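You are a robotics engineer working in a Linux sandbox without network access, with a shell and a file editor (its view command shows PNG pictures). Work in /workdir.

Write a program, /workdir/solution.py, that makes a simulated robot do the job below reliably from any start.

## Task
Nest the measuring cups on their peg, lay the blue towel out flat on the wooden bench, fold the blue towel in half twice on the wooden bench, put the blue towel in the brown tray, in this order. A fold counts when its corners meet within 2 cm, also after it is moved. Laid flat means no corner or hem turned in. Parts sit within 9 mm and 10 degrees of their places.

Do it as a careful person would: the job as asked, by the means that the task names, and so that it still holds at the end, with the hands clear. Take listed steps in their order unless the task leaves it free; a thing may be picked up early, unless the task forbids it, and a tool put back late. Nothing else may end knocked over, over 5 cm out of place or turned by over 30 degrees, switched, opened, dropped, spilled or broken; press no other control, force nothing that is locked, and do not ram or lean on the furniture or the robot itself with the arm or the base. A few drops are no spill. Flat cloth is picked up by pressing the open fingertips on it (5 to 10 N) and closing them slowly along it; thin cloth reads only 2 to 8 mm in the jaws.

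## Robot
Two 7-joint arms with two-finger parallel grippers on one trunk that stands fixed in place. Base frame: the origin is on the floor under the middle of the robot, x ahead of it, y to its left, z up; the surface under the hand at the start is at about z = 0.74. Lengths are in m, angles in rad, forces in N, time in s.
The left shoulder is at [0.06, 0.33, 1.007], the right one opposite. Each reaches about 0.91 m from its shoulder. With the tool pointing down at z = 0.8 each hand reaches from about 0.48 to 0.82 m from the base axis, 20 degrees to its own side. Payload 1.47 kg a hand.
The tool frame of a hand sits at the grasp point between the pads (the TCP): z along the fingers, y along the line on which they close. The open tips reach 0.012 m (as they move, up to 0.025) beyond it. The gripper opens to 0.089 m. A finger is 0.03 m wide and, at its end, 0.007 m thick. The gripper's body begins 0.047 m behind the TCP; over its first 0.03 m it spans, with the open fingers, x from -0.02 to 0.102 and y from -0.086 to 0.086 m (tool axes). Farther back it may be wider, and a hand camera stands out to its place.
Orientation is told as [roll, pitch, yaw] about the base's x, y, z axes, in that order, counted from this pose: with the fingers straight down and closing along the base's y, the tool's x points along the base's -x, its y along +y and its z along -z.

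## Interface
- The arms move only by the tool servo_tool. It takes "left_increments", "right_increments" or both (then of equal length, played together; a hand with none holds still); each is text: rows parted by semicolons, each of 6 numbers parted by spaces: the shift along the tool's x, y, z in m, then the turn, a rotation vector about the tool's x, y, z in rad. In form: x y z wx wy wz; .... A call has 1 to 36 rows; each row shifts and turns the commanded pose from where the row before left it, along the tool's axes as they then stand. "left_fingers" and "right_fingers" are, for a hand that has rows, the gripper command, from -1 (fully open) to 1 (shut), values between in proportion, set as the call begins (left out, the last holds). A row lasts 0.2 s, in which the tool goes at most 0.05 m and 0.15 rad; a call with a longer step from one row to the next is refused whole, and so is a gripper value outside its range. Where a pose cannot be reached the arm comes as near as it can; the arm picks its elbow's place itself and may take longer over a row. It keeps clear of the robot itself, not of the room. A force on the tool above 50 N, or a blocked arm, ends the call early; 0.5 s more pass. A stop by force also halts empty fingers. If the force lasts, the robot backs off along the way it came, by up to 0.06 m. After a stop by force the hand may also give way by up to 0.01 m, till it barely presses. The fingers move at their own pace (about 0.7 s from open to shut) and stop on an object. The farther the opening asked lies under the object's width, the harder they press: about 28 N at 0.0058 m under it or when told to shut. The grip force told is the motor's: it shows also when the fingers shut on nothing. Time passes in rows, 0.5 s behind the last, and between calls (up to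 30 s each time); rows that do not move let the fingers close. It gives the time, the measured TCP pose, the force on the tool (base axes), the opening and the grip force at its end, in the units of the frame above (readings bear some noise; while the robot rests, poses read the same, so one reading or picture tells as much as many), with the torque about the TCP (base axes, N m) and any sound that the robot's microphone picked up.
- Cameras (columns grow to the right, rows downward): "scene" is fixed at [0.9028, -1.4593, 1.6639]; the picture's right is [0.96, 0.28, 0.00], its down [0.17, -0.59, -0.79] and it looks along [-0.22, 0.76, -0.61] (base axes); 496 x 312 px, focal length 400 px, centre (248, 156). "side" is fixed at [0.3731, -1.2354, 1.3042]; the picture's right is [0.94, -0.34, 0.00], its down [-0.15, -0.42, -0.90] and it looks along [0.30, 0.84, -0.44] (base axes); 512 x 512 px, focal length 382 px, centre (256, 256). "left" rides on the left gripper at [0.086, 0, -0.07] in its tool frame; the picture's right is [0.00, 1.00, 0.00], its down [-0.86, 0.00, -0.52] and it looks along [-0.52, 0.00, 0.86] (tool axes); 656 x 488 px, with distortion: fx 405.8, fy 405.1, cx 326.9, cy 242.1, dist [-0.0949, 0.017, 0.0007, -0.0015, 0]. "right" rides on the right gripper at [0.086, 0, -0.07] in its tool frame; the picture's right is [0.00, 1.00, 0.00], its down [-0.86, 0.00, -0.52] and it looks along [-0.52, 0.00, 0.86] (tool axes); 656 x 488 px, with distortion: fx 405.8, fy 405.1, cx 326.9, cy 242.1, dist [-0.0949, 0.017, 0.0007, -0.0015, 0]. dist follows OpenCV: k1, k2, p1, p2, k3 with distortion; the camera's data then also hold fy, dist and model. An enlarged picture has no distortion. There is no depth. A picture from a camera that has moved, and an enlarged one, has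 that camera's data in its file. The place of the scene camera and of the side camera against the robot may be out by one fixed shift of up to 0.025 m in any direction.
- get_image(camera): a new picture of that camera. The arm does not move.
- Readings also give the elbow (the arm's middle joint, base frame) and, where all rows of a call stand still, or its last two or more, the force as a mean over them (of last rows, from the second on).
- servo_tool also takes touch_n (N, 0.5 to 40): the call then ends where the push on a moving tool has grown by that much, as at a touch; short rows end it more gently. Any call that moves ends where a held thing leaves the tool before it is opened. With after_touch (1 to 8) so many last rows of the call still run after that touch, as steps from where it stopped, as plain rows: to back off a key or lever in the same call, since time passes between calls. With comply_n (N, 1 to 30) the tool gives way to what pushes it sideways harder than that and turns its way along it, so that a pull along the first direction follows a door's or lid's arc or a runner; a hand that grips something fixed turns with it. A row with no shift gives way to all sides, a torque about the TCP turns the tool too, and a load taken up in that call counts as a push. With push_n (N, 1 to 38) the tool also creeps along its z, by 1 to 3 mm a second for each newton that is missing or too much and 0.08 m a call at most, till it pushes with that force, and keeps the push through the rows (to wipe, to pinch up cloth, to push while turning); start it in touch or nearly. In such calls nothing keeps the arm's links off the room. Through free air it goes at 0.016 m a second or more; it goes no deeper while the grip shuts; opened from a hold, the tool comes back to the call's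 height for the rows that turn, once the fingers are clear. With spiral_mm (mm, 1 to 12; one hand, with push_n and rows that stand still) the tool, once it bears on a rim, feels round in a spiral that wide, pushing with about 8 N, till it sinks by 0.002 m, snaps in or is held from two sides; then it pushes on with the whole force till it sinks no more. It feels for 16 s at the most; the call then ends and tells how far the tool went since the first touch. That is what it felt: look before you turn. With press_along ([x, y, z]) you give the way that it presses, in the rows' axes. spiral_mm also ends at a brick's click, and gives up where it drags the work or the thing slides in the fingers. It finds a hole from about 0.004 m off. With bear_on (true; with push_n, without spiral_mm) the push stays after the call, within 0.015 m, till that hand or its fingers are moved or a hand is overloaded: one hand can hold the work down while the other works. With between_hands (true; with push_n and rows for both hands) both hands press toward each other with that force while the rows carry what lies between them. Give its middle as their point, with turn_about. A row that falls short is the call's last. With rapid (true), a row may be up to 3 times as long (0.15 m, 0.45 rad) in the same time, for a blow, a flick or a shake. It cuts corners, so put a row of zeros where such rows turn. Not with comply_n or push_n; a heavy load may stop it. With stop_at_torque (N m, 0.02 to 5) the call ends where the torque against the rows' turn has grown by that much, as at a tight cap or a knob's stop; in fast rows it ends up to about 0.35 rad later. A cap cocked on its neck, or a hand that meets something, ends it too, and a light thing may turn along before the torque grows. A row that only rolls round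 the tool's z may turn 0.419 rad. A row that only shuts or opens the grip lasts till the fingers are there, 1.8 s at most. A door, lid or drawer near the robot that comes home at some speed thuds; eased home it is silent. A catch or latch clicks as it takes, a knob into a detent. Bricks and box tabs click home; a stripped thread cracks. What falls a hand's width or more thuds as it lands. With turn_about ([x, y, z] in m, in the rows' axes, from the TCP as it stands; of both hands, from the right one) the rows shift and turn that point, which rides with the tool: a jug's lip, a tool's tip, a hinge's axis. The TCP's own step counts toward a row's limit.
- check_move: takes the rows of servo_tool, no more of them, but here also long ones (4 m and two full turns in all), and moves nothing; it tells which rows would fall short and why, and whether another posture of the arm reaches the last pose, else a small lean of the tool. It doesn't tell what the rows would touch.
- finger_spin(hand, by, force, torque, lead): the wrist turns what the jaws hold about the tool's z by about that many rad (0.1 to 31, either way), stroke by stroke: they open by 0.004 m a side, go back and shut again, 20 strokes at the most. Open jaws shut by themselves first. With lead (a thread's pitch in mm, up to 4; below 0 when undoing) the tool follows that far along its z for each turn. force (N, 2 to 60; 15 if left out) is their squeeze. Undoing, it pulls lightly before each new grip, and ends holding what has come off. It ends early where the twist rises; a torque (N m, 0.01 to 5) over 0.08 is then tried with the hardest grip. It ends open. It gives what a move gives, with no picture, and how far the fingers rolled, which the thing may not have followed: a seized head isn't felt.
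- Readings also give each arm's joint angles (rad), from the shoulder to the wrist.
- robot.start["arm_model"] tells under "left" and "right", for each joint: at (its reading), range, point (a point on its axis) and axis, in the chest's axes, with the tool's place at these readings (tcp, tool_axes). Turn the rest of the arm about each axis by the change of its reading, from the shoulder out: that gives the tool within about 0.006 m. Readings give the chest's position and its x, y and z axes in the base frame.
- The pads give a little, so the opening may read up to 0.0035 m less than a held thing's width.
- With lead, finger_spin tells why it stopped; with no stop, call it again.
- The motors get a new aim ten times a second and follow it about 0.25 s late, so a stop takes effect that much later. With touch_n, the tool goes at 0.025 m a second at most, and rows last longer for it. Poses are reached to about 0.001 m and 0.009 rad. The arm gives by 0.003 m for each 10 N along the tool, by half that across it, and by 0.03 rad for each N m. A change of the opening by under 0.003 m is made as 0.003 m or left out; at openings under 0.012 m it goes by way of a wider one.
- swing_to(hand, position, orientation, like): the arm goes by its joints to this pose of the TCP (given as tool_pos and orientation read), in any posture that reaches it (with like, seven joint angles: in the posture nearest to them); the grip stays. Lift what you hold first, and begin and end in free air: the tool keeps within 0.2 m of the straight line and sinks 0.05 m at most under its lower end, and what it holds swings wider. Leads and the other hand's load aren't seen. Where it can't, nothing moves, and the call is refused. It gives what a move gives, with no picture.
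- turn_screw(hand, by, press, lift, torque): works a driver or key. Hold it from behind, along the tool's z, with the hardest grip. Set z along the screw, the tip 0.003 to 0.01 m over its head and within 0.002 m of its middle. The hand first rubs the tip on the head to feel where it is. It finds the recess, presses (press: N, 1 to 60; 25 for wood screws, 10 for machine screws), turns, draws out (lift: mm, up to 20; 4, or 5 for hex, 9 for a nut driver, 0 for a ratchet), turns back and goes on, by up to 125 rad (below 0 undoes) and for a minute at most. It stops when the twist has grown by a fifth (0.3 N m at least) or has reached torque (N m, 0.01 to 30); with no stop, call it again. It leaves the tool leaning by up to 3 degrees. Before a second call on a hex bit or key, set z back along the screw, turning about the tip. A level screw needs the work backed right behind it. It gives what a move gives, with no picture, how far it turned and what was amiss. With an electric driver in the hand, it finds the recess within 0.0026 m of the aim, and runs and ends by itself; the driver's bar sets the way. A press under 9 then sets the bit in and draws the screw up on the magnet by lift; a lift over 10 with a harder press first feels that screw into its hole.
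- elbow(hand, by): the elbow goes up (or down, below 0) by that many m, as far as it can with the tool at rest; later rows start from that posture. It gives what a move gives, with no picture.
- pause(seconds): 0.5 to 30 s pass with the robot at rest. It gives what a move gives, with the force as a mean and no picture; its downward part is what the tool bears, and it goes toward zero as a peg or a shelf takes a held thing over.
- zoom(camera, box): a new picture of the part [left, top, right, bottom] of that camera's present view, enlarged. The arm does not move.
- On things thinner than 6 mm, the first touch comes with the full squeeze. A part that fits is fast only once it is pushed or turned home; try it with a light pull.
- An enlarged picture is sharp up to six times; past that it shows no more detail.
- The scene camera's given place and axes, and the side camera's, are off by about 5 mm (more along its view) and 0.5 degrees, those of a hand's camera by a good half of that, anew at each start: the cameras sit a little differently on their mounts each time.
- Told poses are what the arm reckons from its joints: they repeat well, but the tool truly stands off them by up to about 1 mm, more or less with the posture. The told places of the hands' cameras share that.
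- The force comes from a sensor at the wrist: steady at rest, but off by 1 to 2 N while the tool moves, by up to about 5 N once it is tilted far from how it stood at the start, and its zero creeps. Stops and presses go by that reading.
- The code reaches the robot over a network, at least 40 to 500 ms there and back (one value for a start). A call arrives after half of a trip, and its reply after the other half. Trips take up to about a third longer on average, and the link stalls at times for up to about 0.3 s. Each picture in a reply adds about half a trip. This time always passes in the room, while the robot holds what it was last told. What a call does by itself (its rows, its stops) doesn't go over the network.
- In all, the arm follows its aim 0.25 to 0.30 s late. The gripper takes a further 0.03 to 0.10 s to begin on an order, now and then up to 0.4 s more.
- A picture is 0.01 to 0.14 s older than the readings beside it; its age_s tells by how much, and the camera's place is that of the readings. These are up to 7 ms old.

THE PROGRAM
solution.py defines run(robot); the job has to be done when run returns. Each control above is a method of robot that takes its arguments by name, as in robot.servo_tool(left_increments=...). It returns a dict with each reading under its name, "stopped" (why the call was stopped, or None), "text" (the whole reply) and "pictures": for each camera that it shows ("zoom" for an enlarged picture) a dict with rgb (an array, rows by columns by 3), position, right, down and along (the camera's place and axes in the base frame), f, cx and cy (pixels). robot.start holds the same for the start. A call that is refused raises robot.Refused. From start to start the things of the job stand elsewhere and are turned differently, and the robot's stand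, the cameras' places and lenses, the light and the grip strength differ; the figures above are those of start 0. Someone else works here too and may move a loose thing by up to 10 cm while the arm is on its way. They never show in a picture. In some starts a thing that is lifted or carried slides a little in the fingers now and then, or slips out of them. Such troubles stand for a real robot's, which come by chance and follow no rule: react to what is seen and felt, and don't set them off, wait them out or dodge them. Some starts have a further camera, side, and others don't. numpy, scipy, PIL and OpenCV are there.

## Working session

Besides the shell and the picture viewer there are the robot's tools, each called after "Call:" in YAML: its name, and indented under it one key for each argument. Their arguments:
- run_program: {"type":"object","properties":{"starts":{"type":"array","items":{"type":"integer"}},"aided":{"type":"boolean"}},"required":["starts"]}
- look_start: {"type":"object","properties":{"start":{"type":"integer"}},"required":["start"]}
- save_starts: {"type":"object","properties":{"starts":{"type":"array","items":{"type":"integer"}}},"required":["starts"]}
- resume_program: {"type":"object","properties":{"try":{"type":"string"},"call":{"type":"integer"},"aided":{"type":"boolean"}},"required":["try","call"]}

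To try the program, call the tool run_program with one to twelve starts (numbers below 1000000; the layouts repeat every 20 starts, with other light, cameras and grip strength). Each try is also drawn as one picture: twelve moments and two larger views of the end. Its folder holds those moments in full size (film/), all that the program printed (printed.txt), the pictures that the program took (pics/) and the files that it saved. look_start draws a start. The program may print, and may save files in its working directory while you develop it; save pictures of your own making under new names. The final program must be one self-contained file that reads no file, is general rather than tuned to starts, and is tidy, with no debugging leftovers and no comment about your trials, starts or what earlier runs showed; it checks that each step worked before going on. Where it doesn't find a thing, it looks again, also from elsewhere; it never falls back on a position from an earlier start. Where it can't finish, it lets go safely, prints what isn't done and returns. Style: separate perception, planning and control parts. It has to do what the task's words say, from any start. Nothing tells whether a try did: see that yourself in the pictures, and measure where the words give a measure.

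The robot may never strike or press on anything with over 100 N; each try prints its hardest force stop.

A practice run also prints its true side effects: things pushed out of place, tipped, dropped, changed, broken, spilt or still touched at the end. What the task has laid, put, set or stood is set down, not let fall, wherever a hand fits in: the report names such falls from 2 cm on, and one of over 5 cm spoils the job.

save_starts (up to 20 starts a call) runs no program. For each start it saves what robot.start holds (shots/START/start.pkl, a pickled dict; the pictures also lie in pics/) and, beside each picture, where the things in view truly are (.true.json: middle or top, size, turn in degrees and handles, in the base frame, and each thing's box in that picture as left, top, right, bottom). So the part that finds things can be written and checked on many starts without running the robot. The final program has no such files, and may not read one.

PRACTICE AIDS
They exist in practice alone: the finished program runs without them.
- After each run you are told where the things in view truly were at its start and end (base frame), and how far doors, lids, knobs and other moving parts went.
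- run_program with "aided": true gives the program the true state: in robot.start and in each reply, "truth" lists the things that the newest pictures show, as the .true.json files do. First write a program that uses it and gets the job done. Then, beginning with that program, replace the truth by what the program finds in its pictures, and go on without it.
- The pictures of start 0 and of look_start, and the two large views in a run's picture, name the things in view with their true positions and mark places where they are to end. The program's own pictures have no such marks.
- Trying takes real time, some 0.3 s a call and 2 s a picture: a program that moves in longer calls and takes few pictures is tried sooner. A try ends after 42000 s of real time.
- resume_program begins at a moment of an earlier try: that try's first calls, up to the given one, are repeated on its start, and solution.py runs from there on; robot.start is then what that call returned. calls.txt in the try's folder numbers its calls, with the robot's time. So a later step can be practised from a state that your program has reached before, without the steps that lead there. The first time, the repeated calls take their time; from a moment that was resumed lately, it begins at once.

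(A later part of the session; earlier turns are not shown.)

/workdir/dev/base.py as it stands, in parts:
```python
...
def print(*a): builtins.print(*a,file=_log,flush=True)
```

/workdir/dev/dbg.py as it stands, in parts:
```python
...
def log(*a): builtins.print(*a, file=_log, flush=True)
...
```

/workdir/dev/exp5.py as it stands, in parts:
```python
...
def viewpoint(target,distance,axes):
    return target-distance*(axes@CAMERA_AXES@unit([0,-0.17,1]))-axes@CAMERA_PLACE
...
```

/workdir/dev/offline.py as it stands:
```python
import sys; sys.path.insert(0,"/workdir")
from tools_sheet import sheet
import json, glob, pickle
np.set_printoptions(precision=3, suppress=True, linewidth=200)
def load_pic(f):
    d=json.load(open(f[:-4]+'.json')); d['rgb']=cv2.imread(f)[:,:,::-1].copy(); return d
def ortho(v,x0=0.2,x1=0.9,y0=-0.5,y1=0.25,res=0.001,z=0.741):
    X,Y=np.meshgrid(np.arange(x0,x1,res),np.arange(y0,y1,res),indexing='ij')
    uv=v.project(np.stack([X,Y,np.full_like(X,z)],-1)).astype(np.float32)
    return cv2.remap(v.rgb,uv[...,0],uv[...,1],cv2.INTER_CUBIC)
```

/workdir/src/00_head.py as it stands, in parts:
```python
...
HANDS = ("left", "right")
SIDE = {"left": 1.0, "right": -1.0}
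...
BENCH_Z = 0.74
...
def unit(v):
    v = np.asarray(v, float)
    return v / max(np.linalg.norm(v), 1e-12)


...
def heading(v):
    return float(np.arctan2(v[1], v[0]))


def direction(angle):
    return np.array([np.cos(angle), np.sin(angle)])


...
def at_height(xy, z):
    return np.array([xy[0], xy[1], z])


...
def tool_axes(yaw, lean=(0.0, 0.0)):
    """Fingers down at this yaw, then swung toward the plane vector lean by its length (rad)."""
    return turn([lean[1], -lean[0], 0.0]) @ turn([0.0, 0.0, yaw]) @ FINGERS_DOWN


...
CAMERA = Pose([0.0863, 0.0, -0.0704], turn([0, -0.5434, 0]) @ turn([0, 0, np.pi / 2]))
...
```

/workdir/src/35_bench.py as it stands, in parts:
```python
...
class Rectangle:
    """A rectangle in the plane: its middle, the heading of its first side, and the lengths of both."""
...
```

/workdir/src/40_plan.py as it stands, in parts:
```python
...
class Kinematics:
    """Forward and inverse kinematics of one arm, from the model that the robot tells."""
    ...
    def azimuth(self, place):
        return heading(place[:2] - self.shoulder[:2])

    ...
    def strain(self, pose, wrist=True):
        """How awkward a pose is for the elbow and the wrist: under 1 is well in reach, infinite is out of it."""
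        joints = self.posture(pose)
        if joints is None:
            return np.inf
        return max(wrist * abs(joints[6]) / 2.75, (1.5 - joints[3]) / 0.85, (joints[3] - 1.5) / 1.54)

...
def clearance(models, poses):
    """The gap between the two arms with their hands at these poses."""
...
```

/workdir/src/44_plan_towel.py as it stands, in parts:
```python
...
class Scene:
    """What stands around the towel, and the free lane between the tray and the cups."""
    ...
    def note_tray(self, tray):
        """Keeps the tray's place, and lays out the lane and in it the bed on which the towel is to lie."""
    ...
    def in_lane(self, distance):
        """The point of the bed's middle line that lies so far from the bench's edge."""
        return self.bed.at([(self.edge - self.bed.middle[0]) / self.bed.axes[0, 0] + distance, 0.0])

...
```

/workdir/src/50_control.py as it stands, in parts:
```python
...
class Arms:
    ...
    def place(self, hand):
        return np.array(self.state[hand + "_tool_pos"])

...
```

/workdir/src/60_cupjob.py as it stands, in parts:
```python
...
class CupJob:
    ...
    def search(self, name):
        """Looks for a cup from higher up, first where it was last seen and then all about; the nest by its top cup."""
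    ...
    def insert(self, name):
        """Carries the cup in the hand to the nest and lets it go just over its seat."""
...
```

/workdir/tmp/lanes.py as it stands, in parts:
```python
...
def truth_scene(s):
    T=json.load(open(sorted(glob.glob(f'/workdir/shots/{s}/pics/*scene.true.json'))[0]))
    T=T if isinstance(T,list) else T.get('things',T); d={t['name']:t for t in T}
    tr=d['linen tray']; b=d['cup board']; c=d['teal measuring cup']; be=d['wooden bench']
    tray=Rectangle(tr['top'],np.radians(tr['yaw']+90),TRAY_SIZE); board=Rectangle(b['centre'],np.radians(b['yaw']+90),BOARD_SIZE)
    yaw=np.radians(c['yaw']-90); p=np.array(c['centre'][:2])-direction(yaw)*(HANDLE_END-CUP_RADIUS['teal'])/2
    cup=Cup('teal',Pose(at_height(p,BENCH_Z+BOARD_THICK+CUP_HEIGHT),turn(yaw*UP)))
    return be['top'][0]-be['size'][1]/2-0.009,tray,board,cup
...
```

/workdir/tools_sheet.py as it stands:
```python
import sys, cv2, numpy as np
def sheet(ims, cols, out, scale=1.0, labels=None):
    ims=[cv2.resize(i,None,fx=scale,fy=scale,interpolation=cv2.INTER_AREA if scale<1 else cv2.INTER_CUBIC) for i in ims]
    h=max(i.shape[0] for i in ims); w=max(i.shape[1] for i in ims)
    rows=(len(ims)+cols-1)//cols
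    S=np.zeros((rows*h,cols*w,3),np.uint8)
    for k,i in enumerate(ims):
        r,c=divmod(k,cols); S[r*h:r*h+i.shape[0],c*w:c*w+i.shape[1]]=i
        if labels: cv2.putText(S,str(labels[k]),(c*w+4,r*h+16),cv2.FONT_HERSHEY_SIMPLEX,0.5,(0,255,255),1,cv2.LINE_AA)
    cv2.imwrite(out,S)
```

View /workdir/tmp/a.png

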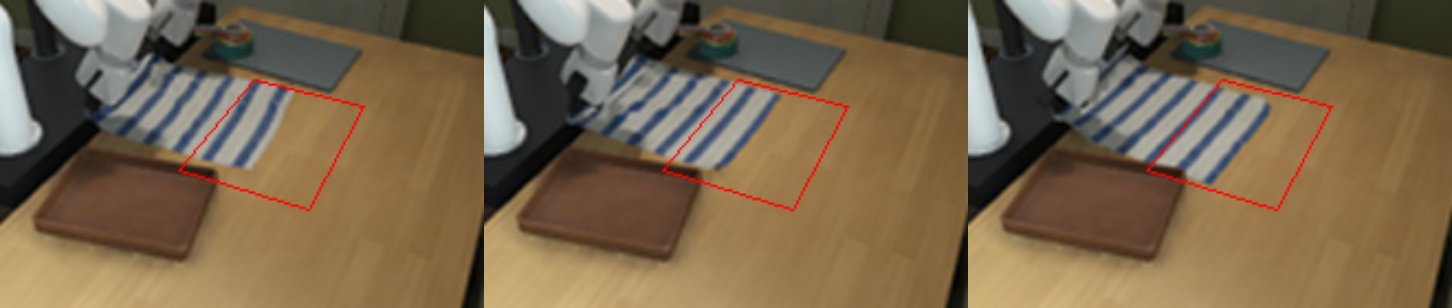

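```bash
cd /workdir && cat > tmp/curls.py <<'E'
import sys,glob,re,ast
import numpy as np
for run in sys.argv[1:]:
  for d in sorted(glob.glob(f'runs/{run}_*'),key=lambda d:int(re.search(r'start(\d+)',d).group(1))):
    out=[];act='start'
    for line in open(d+'/log.txt'):
        if line.startswith('ACTION'):
            w=line.split(); act=w[1]+(' '+w[2] if w[1]=='smooth' else '')+''.join(re.findall(r'#(\d)@[3-6]\d\b',line))
        if line.startswith('LOOK') and '[[' in line:
            K=np.array(ast.literal_eval(line[line.rindex('[['):])); out.append('%s→[%d %d]'%(act,*np.round((K[[1,3],2]-0.741)*1000)))
    print(d[5:],' '.join(out[:14]))
E
python3 tmp/curls.py 035 038 039 | cut -c1-330
```

```text
035_start0 start→[19 1] blind0→[0 0] edge→[19 0] hem0→[11 -107] smooth far→[7 0] smooth near→[7 0] fold1→[0 2] fold2→[2 4] carry→[9 11] trail3→[4 30] blind10→[9 8] edge2→[0 6] hem21→[-113 10] smooth far→[0 6]
035_start1 start→[0 1] blind3→[0 0] edge2→[0 0] edge0→[5 0] hem03→[15 0] hem2→[-117 0] smooth far→[21 0] smooth near→[23 0] hem2→[0 0] edge→[1 0] hem30→[20 -129] smooth far→[22 0] smooth near→[22 0] fold1→[0 1]
035_start2 start→[11 1] blind10→[21 0] edge1→[0 0] hem30→[24 -92] smooth far→[11 0] smooth near→[12 0] fold1→[0 2] fold2→[15 1] edge→[6 0] edge0→[16 1] blind→[4 2] blind3→[8 3] blind3→[3 2] blind3→[8 2]
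035_start5 start→[0 0] blind13→[4 0] blind3→[2 0] blind3→[2 1] blind20→[0 0] blind→[0 0] blind23→[3 0] hem12→[-114 0] smooth far→[0 0] smooth near→[0 0] hem12→[-96 0] smooth far→[1 0] smooth near→[0 0] fold1→[4 2]
035_start6 start→[0 1] blind10→[0 0] edge3→[12 0] hem30→[12 -95] smooth far→[8 0] smooth near→[8 0] fold1→[0 2] fold2→[0 3] carry→[8 11] blind3→[0 0] edge2→[12 0] edge2→[12 0] edge1→[12 0] hem12→[-93 0]
035_start7 start→[15 0] blind0→[6 6] edge13→[0 1] hem30→[1 -93] smooth far→[0 2] smooth near→[0 2] fold1→[1 3] fold2→[0 4] carry→[18 12] trail→[7 9] edge0→[0 0] edge10→[0 0] edge23→[12 0] hem12→[13 0]
035_start11 start→[3 0] blind13→[1 0] edge1→[0 0] hem12→[-114 0] smooth far→[0 0] hem12→[-127 0] smooth far→[-30 0] edge2→[0 5] hem21→[0 0] hem0→[0 0] hem21→[5 0] hem0→[9 -104] smooth far→[3 0] smooth near→[4 0]
035_start12 start→[0 0] blind10→[11 0] edge1→[12 12] hem30→[11 0] hem21→[-110 14] smooth far→[8 9] smooth near→[2 9] hem30→[11 9] edge0→[0 11] hem03→[14 -93] smooth far→[9 10] smooth near→[9 10] fold1→[0 12] fold2→[2 0]
035_start14 start→[17 0] blind3→[0 1] edge0→[0 1] blind2→[0 0] blind10→[3 0] blind→[3 0] blind0→[3 0] edge3→[4 0] hem30→[13 -92] smooth far→[8 2] smooth near→[10 3] hem30→[23 -96] smooth far→[16 5] smooth near→[18 6]
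035_start16 start→[6 0] blind3→[2 0] edge10→[0 0] hem21→[0 12] hem30→[1 -111] smooth far→[1 10] smooth near→[1 9] fold1→[0 10] fold2→[0 11] carry→[6 16] edge3→[1 6] edge2→[1 6] edge2→[0 7] hem30→[0 -111]
035_start17 start→[13 0] blind0→[8 0] edge3→[0 0] hem30→[0 -94] smooth far→[0 0] smooth near→[0 0] fold1→[1 1] fold2→[1 7] carry→[7 13] edge3→[0 7] blind0→[0 19] blind→[7 0] edge2→[10 3] edge→[1 22]
035_start19 start→[6 0] blind0→[0 0] hem30→[24 -125] smooth far→[18 0] smooth near→[18 0] fold1→[0 2] fold2→[0 2] carry→[9 11] blind→[0 17] hem0→[0 0] edge0→[8 0] edge31→[0 0] edge32→[0 0] edge→[0 0]
038_start20 start→[19 1] blind20→[0 0] edge3→[0 -8] edge1→[0 2] edge2→[0 0] hem2→[-69 0] smooth far→[0 0] smooth near→[0 0] hem03→[9 -126] smooth far→[9 12] smooth near→[9 9] fold1→[0 10] test→[0 11] test→[0 11]
038_start23 start→[0 0] blind20→[1 0] blind2→[0 0] blind13→[0 6] edge2→[0 10] edge0→[0 1] edge→[0 22] hem2→[-101 23] smooth far→[2 17] smooth near→[-16 17] hem30→[21 -120] smooth far→[18 0] smooth near→[17 0] hem21→[-117 12]
038_start24 start→[18 20] blind0→[8 0] hem30→[0 -151] edge23→[16 0] hem12→[-125 0] smooth far→[8 0] hem12→[0 0] hem12→[-110 0] smooth far→[25 0] hem12→[-102 0] smooth far→[13 0] hem12→[-100 0] smooth far→[15 0] hem12→[-98 0]
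038_start26 start→[0 1] blind10→[0 0] edge1→[0 0] hem0→[9 -89] smooth far→[10 0] smooth near→[10 0] fold1→[0 1] test→[0 1] test→[0 1] test→[0 2] test→[0 1] test→[0 0] test→[0 0] test→[0 0]
038_start28 start→[0 1] blind10→[0 0] edge1→[0 0] hem0→[16 -107] smooth far→[13 0] smooth near→[13 0] fold1→[0 0] test→[0 0] test→[0 0] test→[0 0] test→[0 0] test→[0 0] test→[0 0] test→[0 0]
038_start29 start→[0 0] blind13→[3 0] edge0→[1 0] hem03→[0 -99] smooth far→[0 1] smooth near→[0 1] fold1→[0 3] test→[0 2] test→[0 3] test→[0 3] test→[0 4] test→[0 3] test→[0 3] test→[0 3]
038_start30 start→[7 1] blind0→[9 0] edge3→[6 0] hem30→[6 0] hem30→[0 -95] smooth far→[0 0] smooth near→[0 0] fold1→[1 2] test→[1 2] test→[1 2] test→[1 1] test→[1 1] test→[5 1] test→[1 1]
038_start31 start→[3 0] blind13→[0 0] hem03→[0 -135] smooth far→[0 0] smooth near→[0 0] fold1→[1 1] test→[2 1] test→[1 2] test→[1 1] test→[2 1] test→[1 2] test→[1 1] test→[1 2] test→[1 2]
038_start33 start→[0 0] blind0→[0 0] edge13→[0 0] hem30→[16 -114] smooth far→[17 3] smooth near→[16 3] hem21→[-95 0] smooth far→[0 0] smooth near→[0 0] fold1→[2 0] test→[0 0] test→[0 0] test→[0 0] test→[1 0]
038_start35 start→[0 1] blind20→[0 0] edge13→[0 0] hem30→[11 -93] smooth far→[8 2] smooth near→[8 2] fold1→[0 4] test→[0 4] test→[0 5] test→[0 4] test→[0 4] hem21→[8 -100] smooth far→[8 2] smooth near→[8 2]
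038_start38 start→[0 0] blind10→[0 0] edge1→[0 0] edge0→[2 0] edge3→[11 0] hem30→[11 -130] smooth far→[10 0] smooth near→[10 0] fold1→[0 2] test→[0 0] test→[0 0] test→[0 0] test→[0 0] test→[0 0]
038_start39 start→[6 0] blind0→[0 0] edge1→[0 0] edge30→[28 0] hem30→[28 -138] smooth far→[18 0] smooth near→[18 0] fold1→[0 1] test→[0 1] test→[0 0] test→[0 0] test→[0 0] test→[0 0] test→[0 0]
039_start40 start→[19 1] blind0→[12 0] edge2→[25 0] hem0→[24 0] hem0→[22 -103] smooth far→[10 0] smooth near→[10 0] fold1→[0 2] fold2→[2 4] carry→[7 10]
039_start41 start→[0 1] blind10→[0 0] edge1→[0 0] edge0→[0 0] edge→[6 0] hem30→[18 -123] smooth far→[18 0] smooth near→[18 0] fold1→[0 2] fold2→[2 3] carry→[8 9]
039_start42 start→[11 1] blind10→[0 0] edge13→[0 0] hem30→[24 -114] smooth far→[19 0] smooth near→[20 0] fold1→[0 2] fold2→[3 8] carry→[8 15]
039_start43 shove→[0 0] blind30→[5 0] hem21→[-118 16] smooth far→[0 12] smooth near→[0 12] fold1→[2 0] fold2→[0 3] carry→[6 9]
039_start44 start→[18 20] blind10→[0 0] edge1→[21 0] edge30→[20 0] hem21→[-98 12] smooth far→[1 10] smooth near→[1 10] fold1→[2 0] fold2→[0 2] carry→[6 9]
039_start45 start→[0 0] blind13→[0 1] blind0→[24 0] hem2→[-80 0] smooth far→[15 0] smooth near→[20 0] fold1→[22 5] fold2→[22 0] carry→[33 7]
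039_start46 start→[0 1] blind10→[0 0] edge→[0 0] hem30→[26 -111] smooth far→[24 0] hem21→[-130 8] smooth far→[0 8] smooth near→[0 8] fold1→[2 0] fold2→[0 2] carry→[6 9]
039_start47 start→[15 0] blind0→[0 0] hem30→[23 -94] smooth far→[19 0] smooth near→[19 0] fold1→[3 2] fold2→[0 11] carry→[6 18]
039_start48 start→[0 1] blind10→[0 0] edge3→[0 0] hem30→[15 -113] smooth far→[8 0] smooth near→[8 0] fold1→[0 1] fold2→[1 5] carry→[7 10]
039_start49 start→[0 0] blind13→[1 0] edge→[1 0] edge2→[25 0] edge1→[16 0] hem21→[17 0] edge1→[7 0] edge2→[13 0] hem12→[12 0] hem→[1 0] edge3→[0 0] hem03→[0 1] edge01→[0 2] hem2→[3 10]
039_start50 start→[7 1] blind0→[8 0] edge3→[1 0] hem30→[0 -114] smooth far→[0 0] smooth near→[0 0] hem2→[-122 2] smooth far→[14 2] smooth near→[13 2] fold1→[15 0] fold2→[0 4] carry→[6 11]
039_start51 shove→[3 0] blind13→[0 0] edge10→[0 0] edge3→[0 0] hem30→[0 0] hem30→[23 -114] smooth far→[16 0] smooth near→[16 0] fold1→[0 1] fold2→[1 4] carry→[7 11]
```

```bash
cd /workdir && cat dev/zoommap.py; python3 dev/zoommap.py 6 0.05 240 039s45:5:1 039s45:6:1 039s45:7:1 039s45:8:1 039s45:9:1 039s50:9:1 039s41:6:1 039s41:7:1 039s42:4:1 039s42:5:1 039s47:3:1 039s47:4:1 039s51:7:1 039s46:5:1 039s40:9:2 039s47:7:3 039s48:8:1 039s43:7:1
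```

```text
# usage: zoommap.py cols half scale run_start:look[:x:y] ...   (enlarged plan views, no marks but the true corners)
import sys,os,re,ast,glob
os.chdir('/workdir/tmp'); exec(open('/workdir/solution.py').read()); exec(open('/workdir/dev/offline.py').read()); os.chdir('/workdir')
sys.path.insert(0,'/workdir'); from tools_sheet import sheet
def look_file(d,n):
    lines=open(f'runs/{d}/log.txt').read().split('\n'); k=0
    for l in lines:
        if re.search('get_image (left|right)',l): k+=1
        if l.startswith(f'LOOK {n} '): K=np.array(ast.literal_eval(l[l.rindex('[['):])); break
    return sorted(f for f in glob.glob(f'runs/{d}/pics/*.png') if not os.path.basename(f).startswith('000') and re.search('(left|right).png',f))[k-1],K
if __name__=='__main__':
    cols,half,px=int(sys.argv[1]),float(sys.argv[2]),int(sys.argv[3]); ims=[];lab=[]
    for a in sys.argv[4:]:
        d,n,*c=a.split(':'); f,K=look_file(d.replace('s','_start'),int(n)); p=load_pic(f); cam=Camera(p,told_pose(p))
        c=np.array(c,float) if len(c)==2 else K[[int(k) for k in c[0]],:2].mean(0) if c else K[:,:2].mean(0)
        c=c+np.array(eval(os.environ.get('OFF','0,0')))
        g=Grid(2*half/px,c-half,c+half); im=sample(p['rgb'],cam.project(np.dstack([g.xy,np.full(g.xy.shape[:2],CLOTH_Z)])))[:px,:px,::-1].copy()
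        for k,q in enumerate(K): cv2.circle(im,tuple(np.round(g.cells(q)).astype(int)),4,(255,0,255),1); cv2.putText(im,'%d:%d'%(k,round((q[2]-.741)*1000)),tuple(np.round(g.cells(q)).astype(int)+[6,-4]),0,0.4,(0,0,255),1)
        ims.append(im); lab.append(a)
    sheet(ims,cols,'tmp/a.png',1.0,lab)Traceback (most recent call last):
  File "/workdir/dev/zoommap.py", line 14, in <module>
    d,n,*c=a.split(':'); f,K=look_file(d.replace('s','_start'),int(n)); p=load_pic(f); cam=Camera(p,told_pose(p))
                             ~~~~~~~~~^^^^^^^^^^^^^^^^^^^^^^^^^^^^^^^^
  File "/workdir/dev/zoommap.py", line 10, in look_file
    return sorted(f for f in glob.glob(f'runs/{d}/pics/*.png') if not os.path.basename(f).startswith('000') and re.search('(left|right).png',f))[k-1],K
           ~~~~~~~~~~~~~~~~~~~~~~~~~~~~~~~~~~~~~~~~~~~~~~~~~~~~~~~~~~~~~~~~~~~~~~~~~~~~~~~~~~~~~~~~~~~~~~~~~~~~~~~~~~~~~~~~~~~~~~~~~~~~~~~~~~~~~^^^^^
IndexError: list index out of range
```

View /workdir/tmp/a.png

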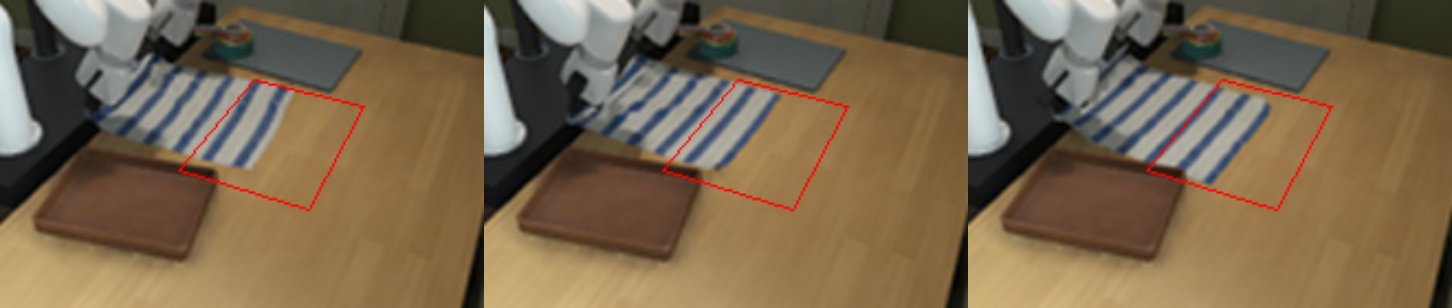

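```bash
cd /workdir && for s in 40 41 42 47 48 51 43 44 46 50; do echo == $s; awk '/ACTION fold2/,/ERR fold2/' runs/039_start$s/log.txt | grep -E "^  M |CLOSED|CLASP|PEEK|ERR" | cut -c1-170; done; python3 - <<'E'
import sys; sys.path.insert(0,'/workdir')
from tools_sheet import *
ims=[];lab=[]
for s in (40,47,48,51):
    for f in ('shot_01','shot_02','peek_03','peek_04'):
        im=cv2.imread(f'/workdir/runs/039_start{s}/{f}.png'); ims.append(cv2.resize(im,(460,int(460*im.shape[0]/im.shape[1])))[:326]); 
        if ims[-1].shape[0]<326: ims[-1]=np.vstack([ims[-1],np.zeros((326-ims[-1].shape[0],460,3),np.uint8)])
        lab.append(f'{s}')
sheet(ims,4,'/workdir/tmp/a.png',0.85,lab)
E
```

```text
== 40
  M before y [-166, -163, 172, 167] x [-30, -29, -27, -27] z [2, 0, 0, 2] op 0.0465 0.0855
  CLOSED 0.0047
  M tent y [-158, -155, 166, 161] x [0, 1, 6, 5] z [2, 0, 0, 2] op 0.0047 0.0855
  CLASP 0.0075
  M both y [-135, -132, 147, 138] x [-10, -8, -1, -5] z [2, 0, 0, 0] op 0.0047 0.0075
  PEEK 3 hang [ 0.217 -0.234  0.796] [[25, 5, 55], [-4, -8, 60], [-5, -3, 42], [-17, 4, 65]]
  PEEK 4 laid [ 0.43  -0.246  0.743] [[5, 0, 0], [7, -3, 2], [-14, 2, 0], [3, 1, 4]]
ERR fold2 pairs [-1.  2. -2.] [17.  0.  4.] max4 21 flat4 21 top 0.77 [[6, -1, 0], [7, -3, 2], [-15, 2, 0], [3, 2, 4]]
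== 41
  M before y [-168, -165, 170, 167] x [-24, -26, -23, -22] z [2, 0, 0, 2] op 0.0464 0.085
  CLOSED 0.0043
  M tent y [-157, -154, 162, 160] x [7, 5, 9, 9] z [2, 0, 0, 2] op 0.0043 0.085
  CLASP 0.0043
  M both y [-133, -132, 137, 131] x [-5, -6, -2, -4] z [2, 0, 0, 1] op 0.0043 0.0043
  PEEK 3 hang [ 0.222 -0.129  0.797] [[13, -17, 59], [-12, 2, 60], [3, 10, 45], [-4, 7, 61]]
  PEEK 4 laid [ 0.436 -0.154  0.743] [[6, -2, 0], [1, -2, 2], [-10, 4, 3], [3, -1, 3]]
ERR fold2 pairs [ 5.  0. -2.] [11. -4.  0.] max4 16 flat4 16 top 0.763 [[6, -2, 0], [1, -2, 2], [-9, 4, 3], [2, -1, 3]]
== 42
  M before y [-168, -164, 173, 168] x [-28, -28, -27, -27] z [1, 0, 0, 2] op 0.0465 0.0849
  CLOSED 0.0039
  M tent y [-159, -155, 166, 161] x [0, -1, 5, 4] z [1, 0, 0, 2] op 0.0039 0.0849
  CLASP 0.0045
  M both y [-134, -136, 137, 127] x [-9, -7, -7, -9] z [2, 0, 0, 2] op 0.0039 0.0045
  PEEK 3 hang [ 0.181 -0.197  0.792] [[16, 6, 51], [1, -7, 52], [-1, -3, 45], [-15, 4, 58]]
  PEEK 4 laid [ 0.379 -0.216  0.745] [[0, 4, 0], [-4, -1, 3], [-5, -2, 5], [9, 0, 7]]
ERR fold2 pairs [ 5.  5. -3.] [14.  2.  3.] max4 14 flat4 14 top 0.762 [[1, 4, 0], [-4, -1, 3], [-5, -2, 5], [9, 0, 8]]
== 47
  M before y [-166, -164, 171, 170] x [-25, -26, -26, -26] z [4, 3, 0, 2] op 0.046 0.0848
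  CLOSED 0.004
  M tent y [-158, -156, 165, 165] x [4, 3, 7, 7] z [5, 3, 0, 2] op 0.004 0.0848
  CLASP 0.0043
  M both y [-133, -135, 135, 133] x [-3, -3, -6, -6] z [5, 4, 0, 1] op 0.004 0.0043
  PEEK 3 hang [ 0.148 -0.182  0.795] [[17, -9, 54], [4, -3, 53], [-7, 0, 53], [-14, 12, 58]]
  PEEK 4 laid [ 0.375 -0.205  0.746] [[8, -5, 0], [-4, 1, 0], [0, -5, 7], [-3, 11, 11]]
ERR fold2 pairs [12. -6.  0.] [-1. 17.  3.] max4 23 flat4 20 top 0.765 [[8, -6, 0], [-4, 0, 0], [-1, -6, 8], [-2, 11, 11]]
== 48
  M before y [-168, -162, 172, 169] x [-24, -23, -22, -25] z [2, 0, 0, 1] op 0.0464 0.0848
  CLOSED 0.0044
  M tent y [-162, -156, 165, 162] x [4, 5, 10, 7] z [3, 0, 0, 1] op 0.0044 0.0848
  CLASP 0.004
  M both y [-133, -135, 135, 132] x [-6, -2, -1, -4] z [3, 0, 0, 1] op 0.0044 0.004
  PEEK 3 hang [ 0.186 -0.123  0.792] [[14, -8, 50], [13, 2, 47], [-12, 0, 50], [-14, 5, 58]]
  PEEK 4 laid [ 0.431 -0.161  0.743] [[10, -5, 0], [-7, 4, 0], [-6, 1, 2], [3, 1, 4]]
ERR fold2 pairs [15. -9. -1.] [ 7. -2.  2.] max4 18 flat4 17 top 0.757 [[9, -5, 0], [-6, 4, 1], [-5, 1, 3], [2, -1, 5]]
== 51
  M before y [-170, -169, 169, 166] x [-25, -28, -25, -26] z [1, 0, 0, 1] op 0.0465 0.0856
  CLOSED 0.0044
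  M tent y [-159, -159, 165, 161] x [6, 3, 4, 3] z [1, 0, 0, 1] op 0.0044 0.0856
  CLASP 0.0048
  M both y [-132, -135, 137, 131] x [-4, -8, -6, -8] z [2, 0, 0, 1] op 0.0044 0.0048
  PEEK 3 hang [ 0.188 -0.141  0.791] [[21, 1, 48], [-5, -5, 48], [-6, -2, 47], [-11, 8, 58]]
  PEEK 4 laid [ 0.423 -0.169  0.743] [[3, 5, 0], [-2, -2, 1], [-5, -1, 3], [4, -2, 4]]
ERR fold2 pairs [ 4.  7. -1.] [ 8. -1.  2.] max4 9 flat4 9 top 0.754 [[3, 5, 0], [-2, -2, 1], [-5, -1, 2], [4, -2, 4]]
== 43
  M before y [-167, -167, 171, 171] x [-27, -27, -28, -28] z [0, 2, 1, 0] op 0.0459 0.0856
  CLOSED 0.004
  M tent y [-160, -159, 158, 158] x [7, 6, 4, 4] z [0, 2, 2, 0] op 0.004 0.0856
  CLASP 0.0043
  M both y [-136, -134, 135, 137] x [-3, -4, -6, -6] z [0, 1, 2, 0] op 0.004 0.0043
  PEEK 3 hang [ 0.213 -0.257  0.789] [[5, -5, 45], [18, 6, 49], [-15, -4, 53], [-10, 2, 46]]
  PEEK 4 laid [ 0.427 -0.289  0.743] [[0, -2, 2], [2, 9, 0], [1, -4, 4], [-3, -2, 3]]
ERR fold2 pairs [ -4. -10.   2.] [-4.  3. -1.] max4 13 flat4 13 top 0.754 [[0, -2, 2], [4, 8, 0], [0, -4, 4], [-4, -1, 3]]
== 44
  M before y [-172, -166, 171, 165] x [-26, -24, -25, -25] z [0, 2, 1, 0] op 0.046 0.0848
  CLOSED 0.004
  M tent y [-168, -162, 160, 155] x [8, 8, 6, 5] z [0, 2, 1, 0] op 0.004 0.0848
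  CLASP 0.0044
  M both y [-137, -131, 135, 136] x [-6, -4, -6, -3] z [0, 2, 2, 0] op 0.004 0.0044
  PEEK 3 hang [ 0.177 -0.211  0.789] [[8, -2, 43], [12, 1, 51], [-20, -8, 54], [-1, 9, 46]]
  PEEK 4 laid [ 0.388 -0.219  0.743] [[1, -4, 1], [4, 5, 0], [-2, -3, 5], [-3, 1, 2]]
ERR fold2 pairs [-4. -8.  1.] [-2.  4. -4.] max4 10 flat4 9 top 0.755 [[0, -4, 1], [4, 5, 0], [-1, -3, 6], [-3, 2, 2]]
== 46
  M before y [-168, -164, 170, 169] x [-25, -26, -24, -25] z [0, 2, 1, 0] op 0.0455 0.0855
  CLOSED 0.0044
  M tent y [-161, -158, 161, 160] x [6, 4, 7, 5] z [0, 2, 1, 0] op 0.0044 0.0855
  CLASP 0.0056
  M both y [-136, -133, 133, 134] x [-6, -7, -6, -7] z [0, 2, 2, 0] op 0.0044 0.0056
  PEEK 3 hang [ 0.187 -0.156  0.793] [[4, 2, 47], [9, -4, 58], [-14, -3, 53], [0, 5, 49]]
  PEEK 4 laid [ 0.377 -0.18   0.743] [[0, 1, 1], [3, 6, 0], [1, -3, 4], [-3, -3, 2]]
ERR fold2 pairs [-4. -5.  1.] [-5.  0. -3.] max4 11 flat4 11 top 0.755 [[-1, 0, 1], [3, 5, 0], [1, -3, 5], [-4, -3, 2]]
== 50
  M before y [-170, -163, 168, 167] x [-26, -20, -26, -27] z [0, 15, 2, 0] op 0.046 0.0848
  CLOSED 0.004
  M tent y [-162, -154, 161, 160] x [7, 11, 6, 5] z [0, 14, 2, 0] op 0.004 0.0848
  CLASP 0.0048
  M both y [-135, -126, 134, 134] x [-6, -1, -6, -6] z [0, 15, 2, 0] op 0.004 0.0048
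  PEEK 3 hang [ 0.144 -0.205  0.797] [[-1, -3, 51], [23, -6, 62], [-14, 5, 59], [-8, 3, 51]]
  PEEK 4 laid [ 0.379 -0.232  0.744] [[-1, -1, 2], [5, 5, 0], [1, -3, 7], [-3, 0, 4]]
ERR fold2 pairs [-8. -5.  3.] [-4.  2. -5.] max4 12 flat4 10 top 0.754 [[-3, -1, 3], [5, 4, 0], [0, -2, 9], [-4, 0, 4]]
```

View /workdir/tmp/a.png

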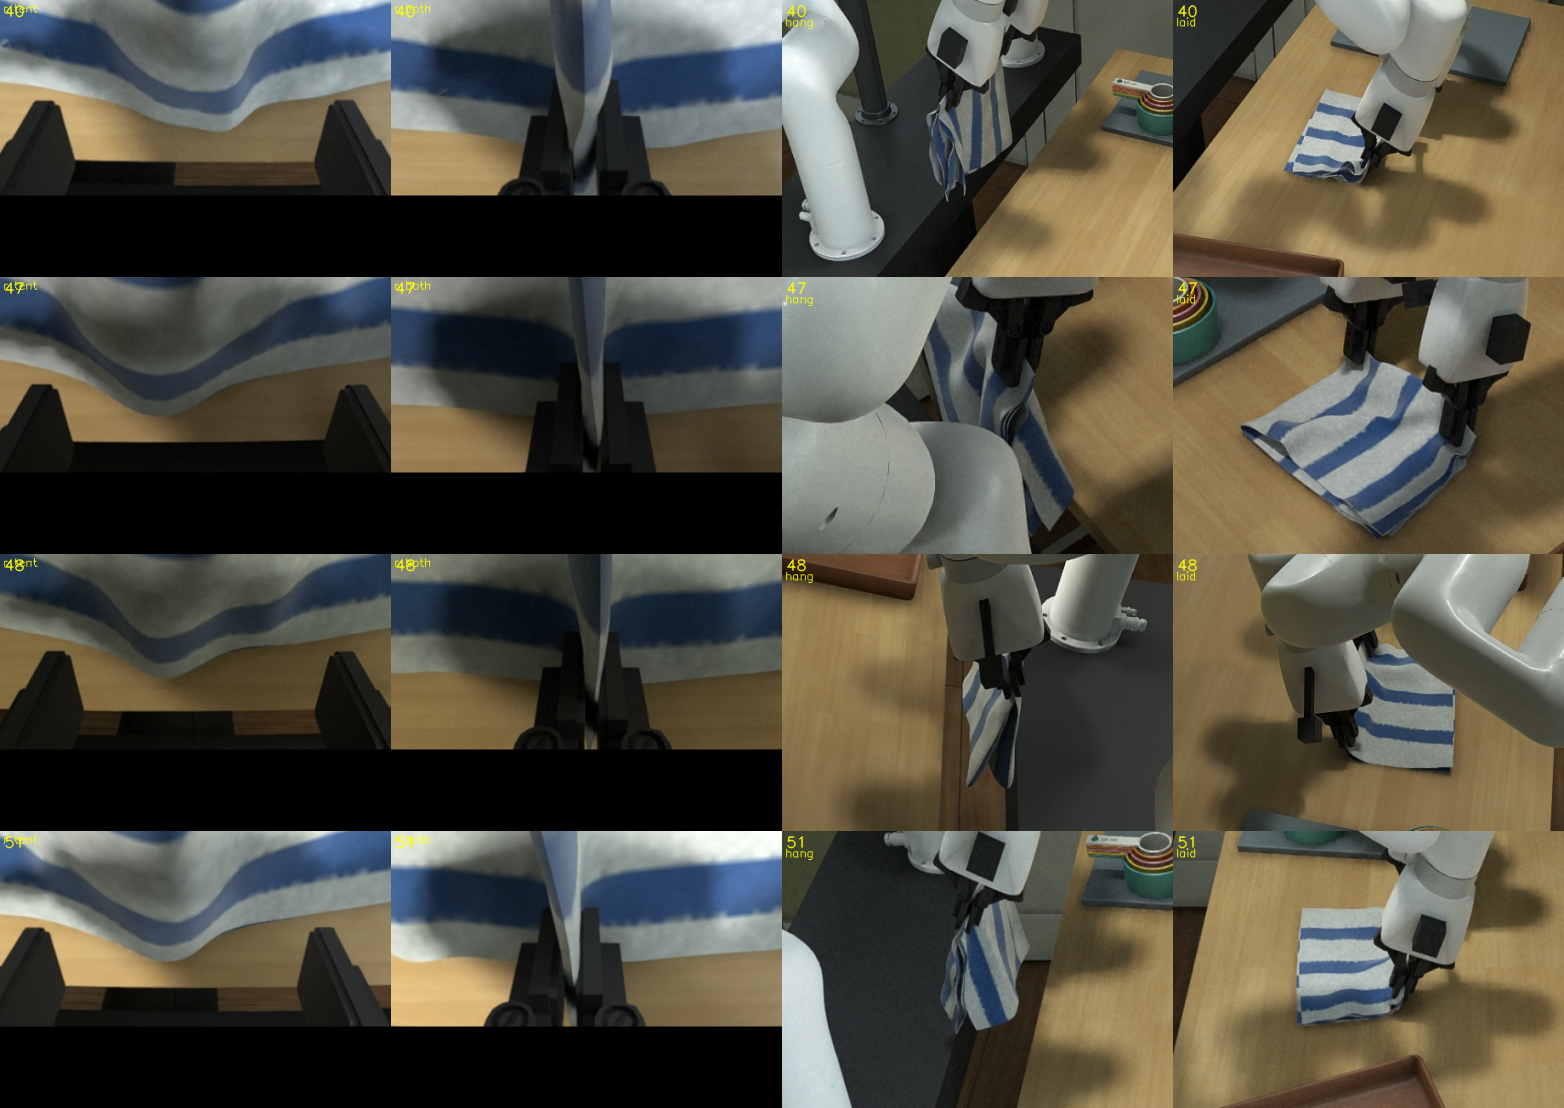

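```bash
cd /workdir && cat dev/towelviz.py; python3 - <<'E'
import sys; sys.path.insert(0,'/workdir')
from tools_sheet import *
ims=[];lab=[]
for s,n,e in ((40,9,21),(41,10,16),(42,8,14),(47,7,23),(48,8,18),(51,10,9),(43,7,13),(44,9,10),(46,10,11),(50,11,12),(45,8,36),(45,7,32)):
    im=cv2.imread(f'/workdir/runs/039_start{s}/map_{n:02d}.png')
    g=(im[...,1].astype(int)-im[...,0]>90)&(im[...,1].astype(int)-im[...,2]>90); r,c=np.nonzero(g); r0,c0=max(r.min()-12,0),max(c.min()-12,0)
    ims.append(cv2.resize(im[r0:r0+110,c0:c0+(140 if e!=32 else 200)][:, -140:],(420,330),interpolation=cv2.INTER_CUBIC)); lab.append(f'{s}: {e}')
sheet(ims,4,'/workdir/tmp/a.png',0.95,lab)
E
```

```text
def draw_map(m, low=(0.2,-0.5), high=(0.86,0.22), sc=1.0, extra=(), corners=True):
    g=Grid(0.002/sc,low,high)
    v=m.views[0]; px=v.project(np.dstack([g.xy,np.full(g.xy.shape[:2],CLOTH_Z)])); im=sample(v.rgb,px)[...,::-1].astype(np.uint8).copy(); im[~v.shows(px)]//=3
    P=lambda p:tuple(np.round(g.cells(p)).astype(int))
    if m.found:
        for p in m.outline[::3]: cv2.circle(im,P(p),0,(0,200,0))
        for c in m.corners if corners else []:
            cv2.line(im,P(c.place),P(c.at(0.05,0)),(0,255,0)); cv2.line(im,P(c.place),P(c.at(0,0.025)),(0,255,0))
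            cv2.putText(im,'%s%.0f/%.0f'%(c.hem[0],c.score*100,c.gap*1000),P(c.at(-0.015,-0.02)),0,0.4,(0,0,0),1,cv2.LINE_AA)
    for p in extra: cv2.circle(im,P(p),3,(255,0,255),1)
    return im
```

View /workdir/tmp/a.png

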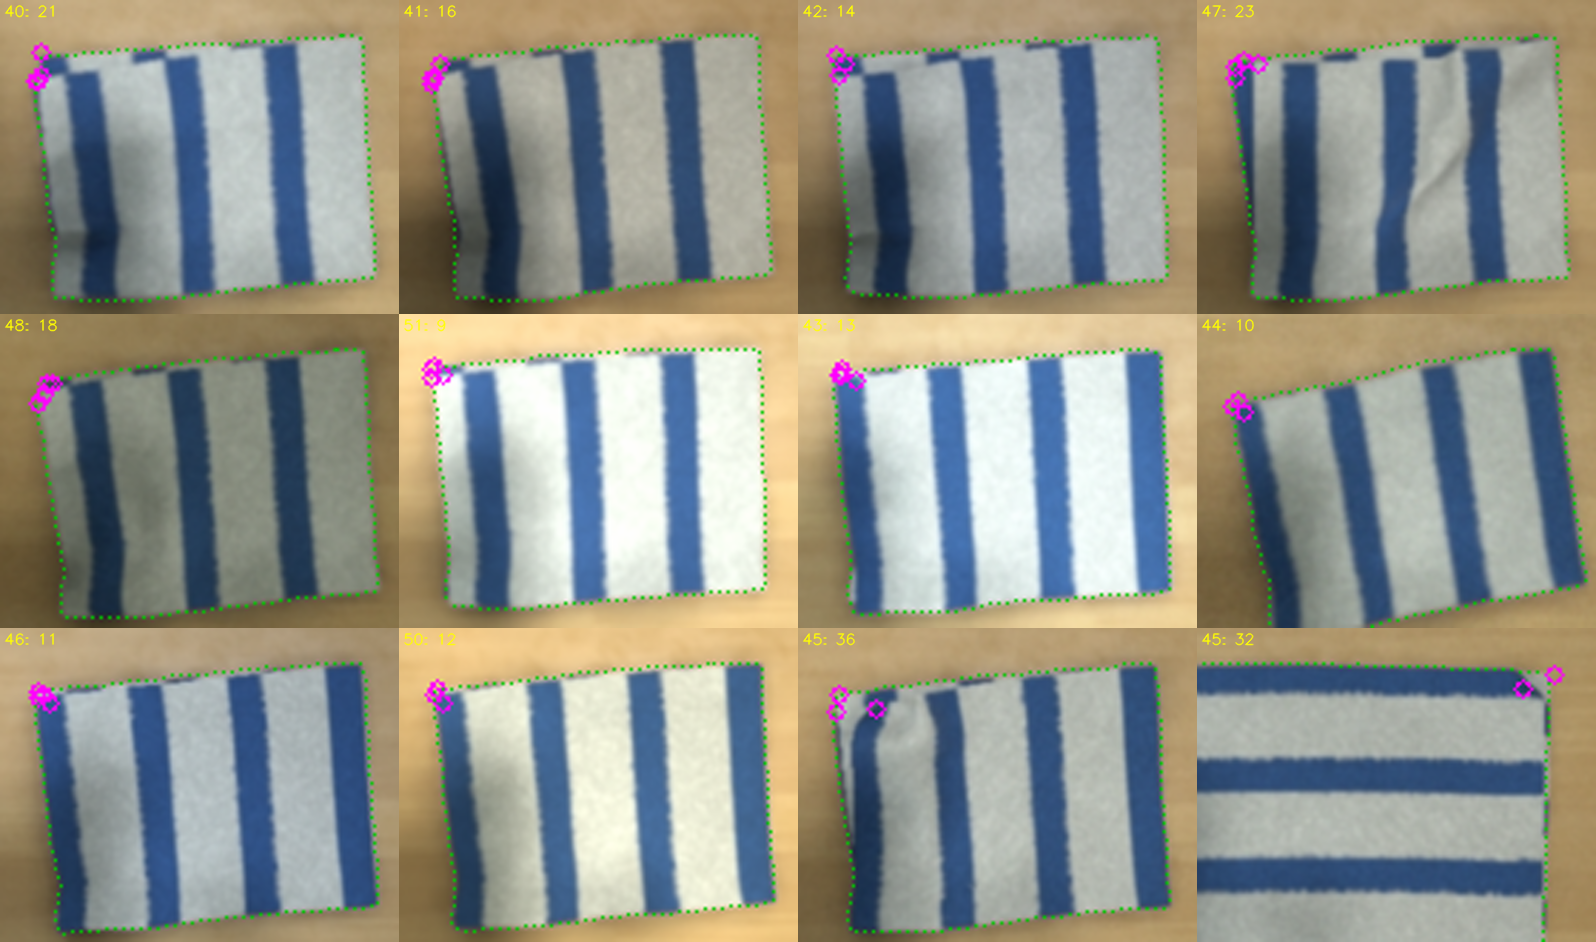

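```bash
cd /workdir && cat > tmp/cornerview.py <<'E'
exec(open('/workdir/tmp/lanes.py').read().split("if __name__")[0])
import pickle
def corner_view(model, corner, camera, tilt, dist):
    for lean in np.arange(0.0, 0.9, 0.05):
        pose = viewpoint(tool_axes(heading(-camera), -tilt * camera + lean * direction(model.azimuth(corner))), at_height(corner, BENCH_Z), dist)
        if model.strain(pose) < 0.97: break
    return pose,lean
for s in (0,1,2,3,4,5,8,9,12,14):
    edge,tray,board,cup=truth_scene(s); sc=Scene(edge,tray,board,[cup])
    if s==3: sc.note_tray(Rectangle(tray.middle+[0,-0.13],tray.angle,tray.size))
    st=pickle.load(open(f'/workdir/shots/{s}/start.pkl','rb')); M={h:Kinematics(st,h) for h in HANDS}
    out='%2d'%s
    for far,d in ((-1,0.035),(1,0.495)):
      for mode in (('lat',) if far<0 else ('lat','diag')):
        poses={}
        for h in HANDS:
            c=sc.in_lane(d)+[0,SIDE[h]*0.168]; diag=unit([far,SIDE[h]]); cam=np.array([0,SIDE[h]]) if mode=='lat' else diag
            p,lean=corner_view(M[h],c,cam,0.2 if mode=='lat' else 0.05,0.26); eye=(p*CAMERA).place; poses[h]=p
            out+=' %s%s lean %.2f sens %.2f z%.2f st%.2f|'%(mode[0],h[0],lean,(eye[:2]-c)@diag/(eye[2]-BENCH_Z),p.place[2],M[h].strain(p))
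        out+=' cl %.2f ||'%clearance(M,poses)
    print(out)
E
python3 tmp/cornerview.py
```

```text
 0 ll lean 0.00 sens 0.46 z0.91 st0.79| lr lean 0.00 sens 0.46 z0.91 st0.88| cl 0.37 || ll lean 0.05 sens 0.44 z0.91 st0.95| lr lean 0.00 sens 0.46 z0.91 st0.95| cl 0.37 || dl lean 0.15 sens 0.39 z0.91 st0.96| dr lean 0.10 sens 0.38 z0.91 st0.61| cl 0.26 ||
 1 ll lean 0.00 sens 0.46 z0.91 st0.87| lr lean 0.00 sens 0.46 z0.91 st0.89| cl 0.37 || ll lean 0.05 sens 0.44 z0.91 st0.67| lr lean 0.00 sens 0.46 z0.91 st0.94| cl 0.37 || dl lean 0.10 sens 0.40 z0.91 st0.91| dr lean 0.10 sens 0.39 z0.91 st0.72| cl 0.25 ||
 2 ll lean 0.00 sens 0.46 z0.91 st0.89| lr lean 0.00 sens 0.46 z0.91 st0.97| cl 0.37 || ll lean 0.00 sens 0.46 z0.91 st0.64| lr lean 0.00 sens 0.46 z0.91 st0.54| cl 0.37 || dl lean 0.05 sens 0.43 z0.91 st0.74| dr lean 0.00 sens 0.45 z0.91 st0.55| cl 0.24 ||
 3 ll lean 0.00 sens 0.46 z0.91 st0.81| lr lean 0.00 sens 0.46 z0.91 st0.86| cl 0.37 || ll lean 0.10 sens 0.43 z0.90 st0.79| lr lean 0.05 sens 0.42 z0.91 st0.67| cl 0.37 || dl lean 0.20 sens 0.38 z0.91 st0.86| dr lean 0.10 sens 0.37 z0.91 st0.61| cl 0.26 ||
 4 ll lean 0.00 sens 0.46 z0.91 st0.87| lr lean 0.00 sens 0.46 z0.91 st0.96| cl 0.37 || ll lean 0.00 sens 0.46 z0.91 st0.62| lr lean 0.00 sens 0.46 z0.91 st0.56| cl 0.37 || dl lean 0.00 sens 0.45 z0.91 st0.94| dr lean 0.00 sens 0.45 z0.91 st0.55| cl 0.24 ||
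 5 ll lean 0.00 sens 0.46 z0.91 st0.91| lr lean 0.85 sens 2.55 z0.83 stinf| cl 0.43 || ll lean 0.00 sens 0.46 z0.91 st0.63| lr lean 0.00 sens 0.46 z0.91 st0.55| cl 0.37 || dl lean 0.05 sens 0.43 z0.91 st0.66| dr lean 0.00 sens 0.45 z0.91 st0.57| cl 0.24 ||
 8 ll lean 0.00 sens 0.46 z0.91 st0.86| lr lean 0.00 sens 0.46 z0.91 st0.89| cl 0.37 || ll lean 0.05 sens 0.44 z0.91 st0.68| lr lean 0.00 sens 0.46 z0.91 st0.94| cl 0.37 || dl lean 0.10 sens 0.40 z0.91 st0.94| dr lean 0.10 sens 0.39 z0.91 st0.72| cl 0.25 ||
 9 ll lean 0.00 sens 0.46 z0.91 st0.92| lr lean 0.85 sens 2.67 z0.83 stinf| cl 0.44 || ll lean 0.00 sens 0.46 z0.91 st0.62| lr lean 0.00 sens 0.46 z0.91 st0.56| cl 0.37 || dl lean 0.05 sens 0.43 z0.91 st0.62| dr lean 0.00 sens 0.45 z0.91 st0.59| cl 0.24 ||
12 ll lean 0.00 sens 0.46 z0.91 st0.93| lr lean 0.85 sens 2.72 z0.83 stinf| cl 0.44 || ll lean 0.00 sens 0.46 z0.91 st0.62| lr lean 0.00 sens 0.46 z0.91 st0.56| cl 0.37 || dl lean 0.00 sens 0.45 z0.91 st0.95| dr lean 0.00 sens 0.45 z0.91 st0.60| cl 0.24 ||
14 ll lean 0.85 sens 2.87 z0.83 stinf| lr lean 0.00 sens 0.46 z0.91 st0.94| cl 0.45 || ll lean 0.00 sens 0.46 z0.91 st0.57| lr lean 0.00 sens 0.46 z0.91 st0.61| cl 0.37 || dl lean 0.00 sens 0.45 z0.91 st0.62| dr lean 0.00 sens 0.45 z0.91 st0.87| cl 0.24 ||
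```

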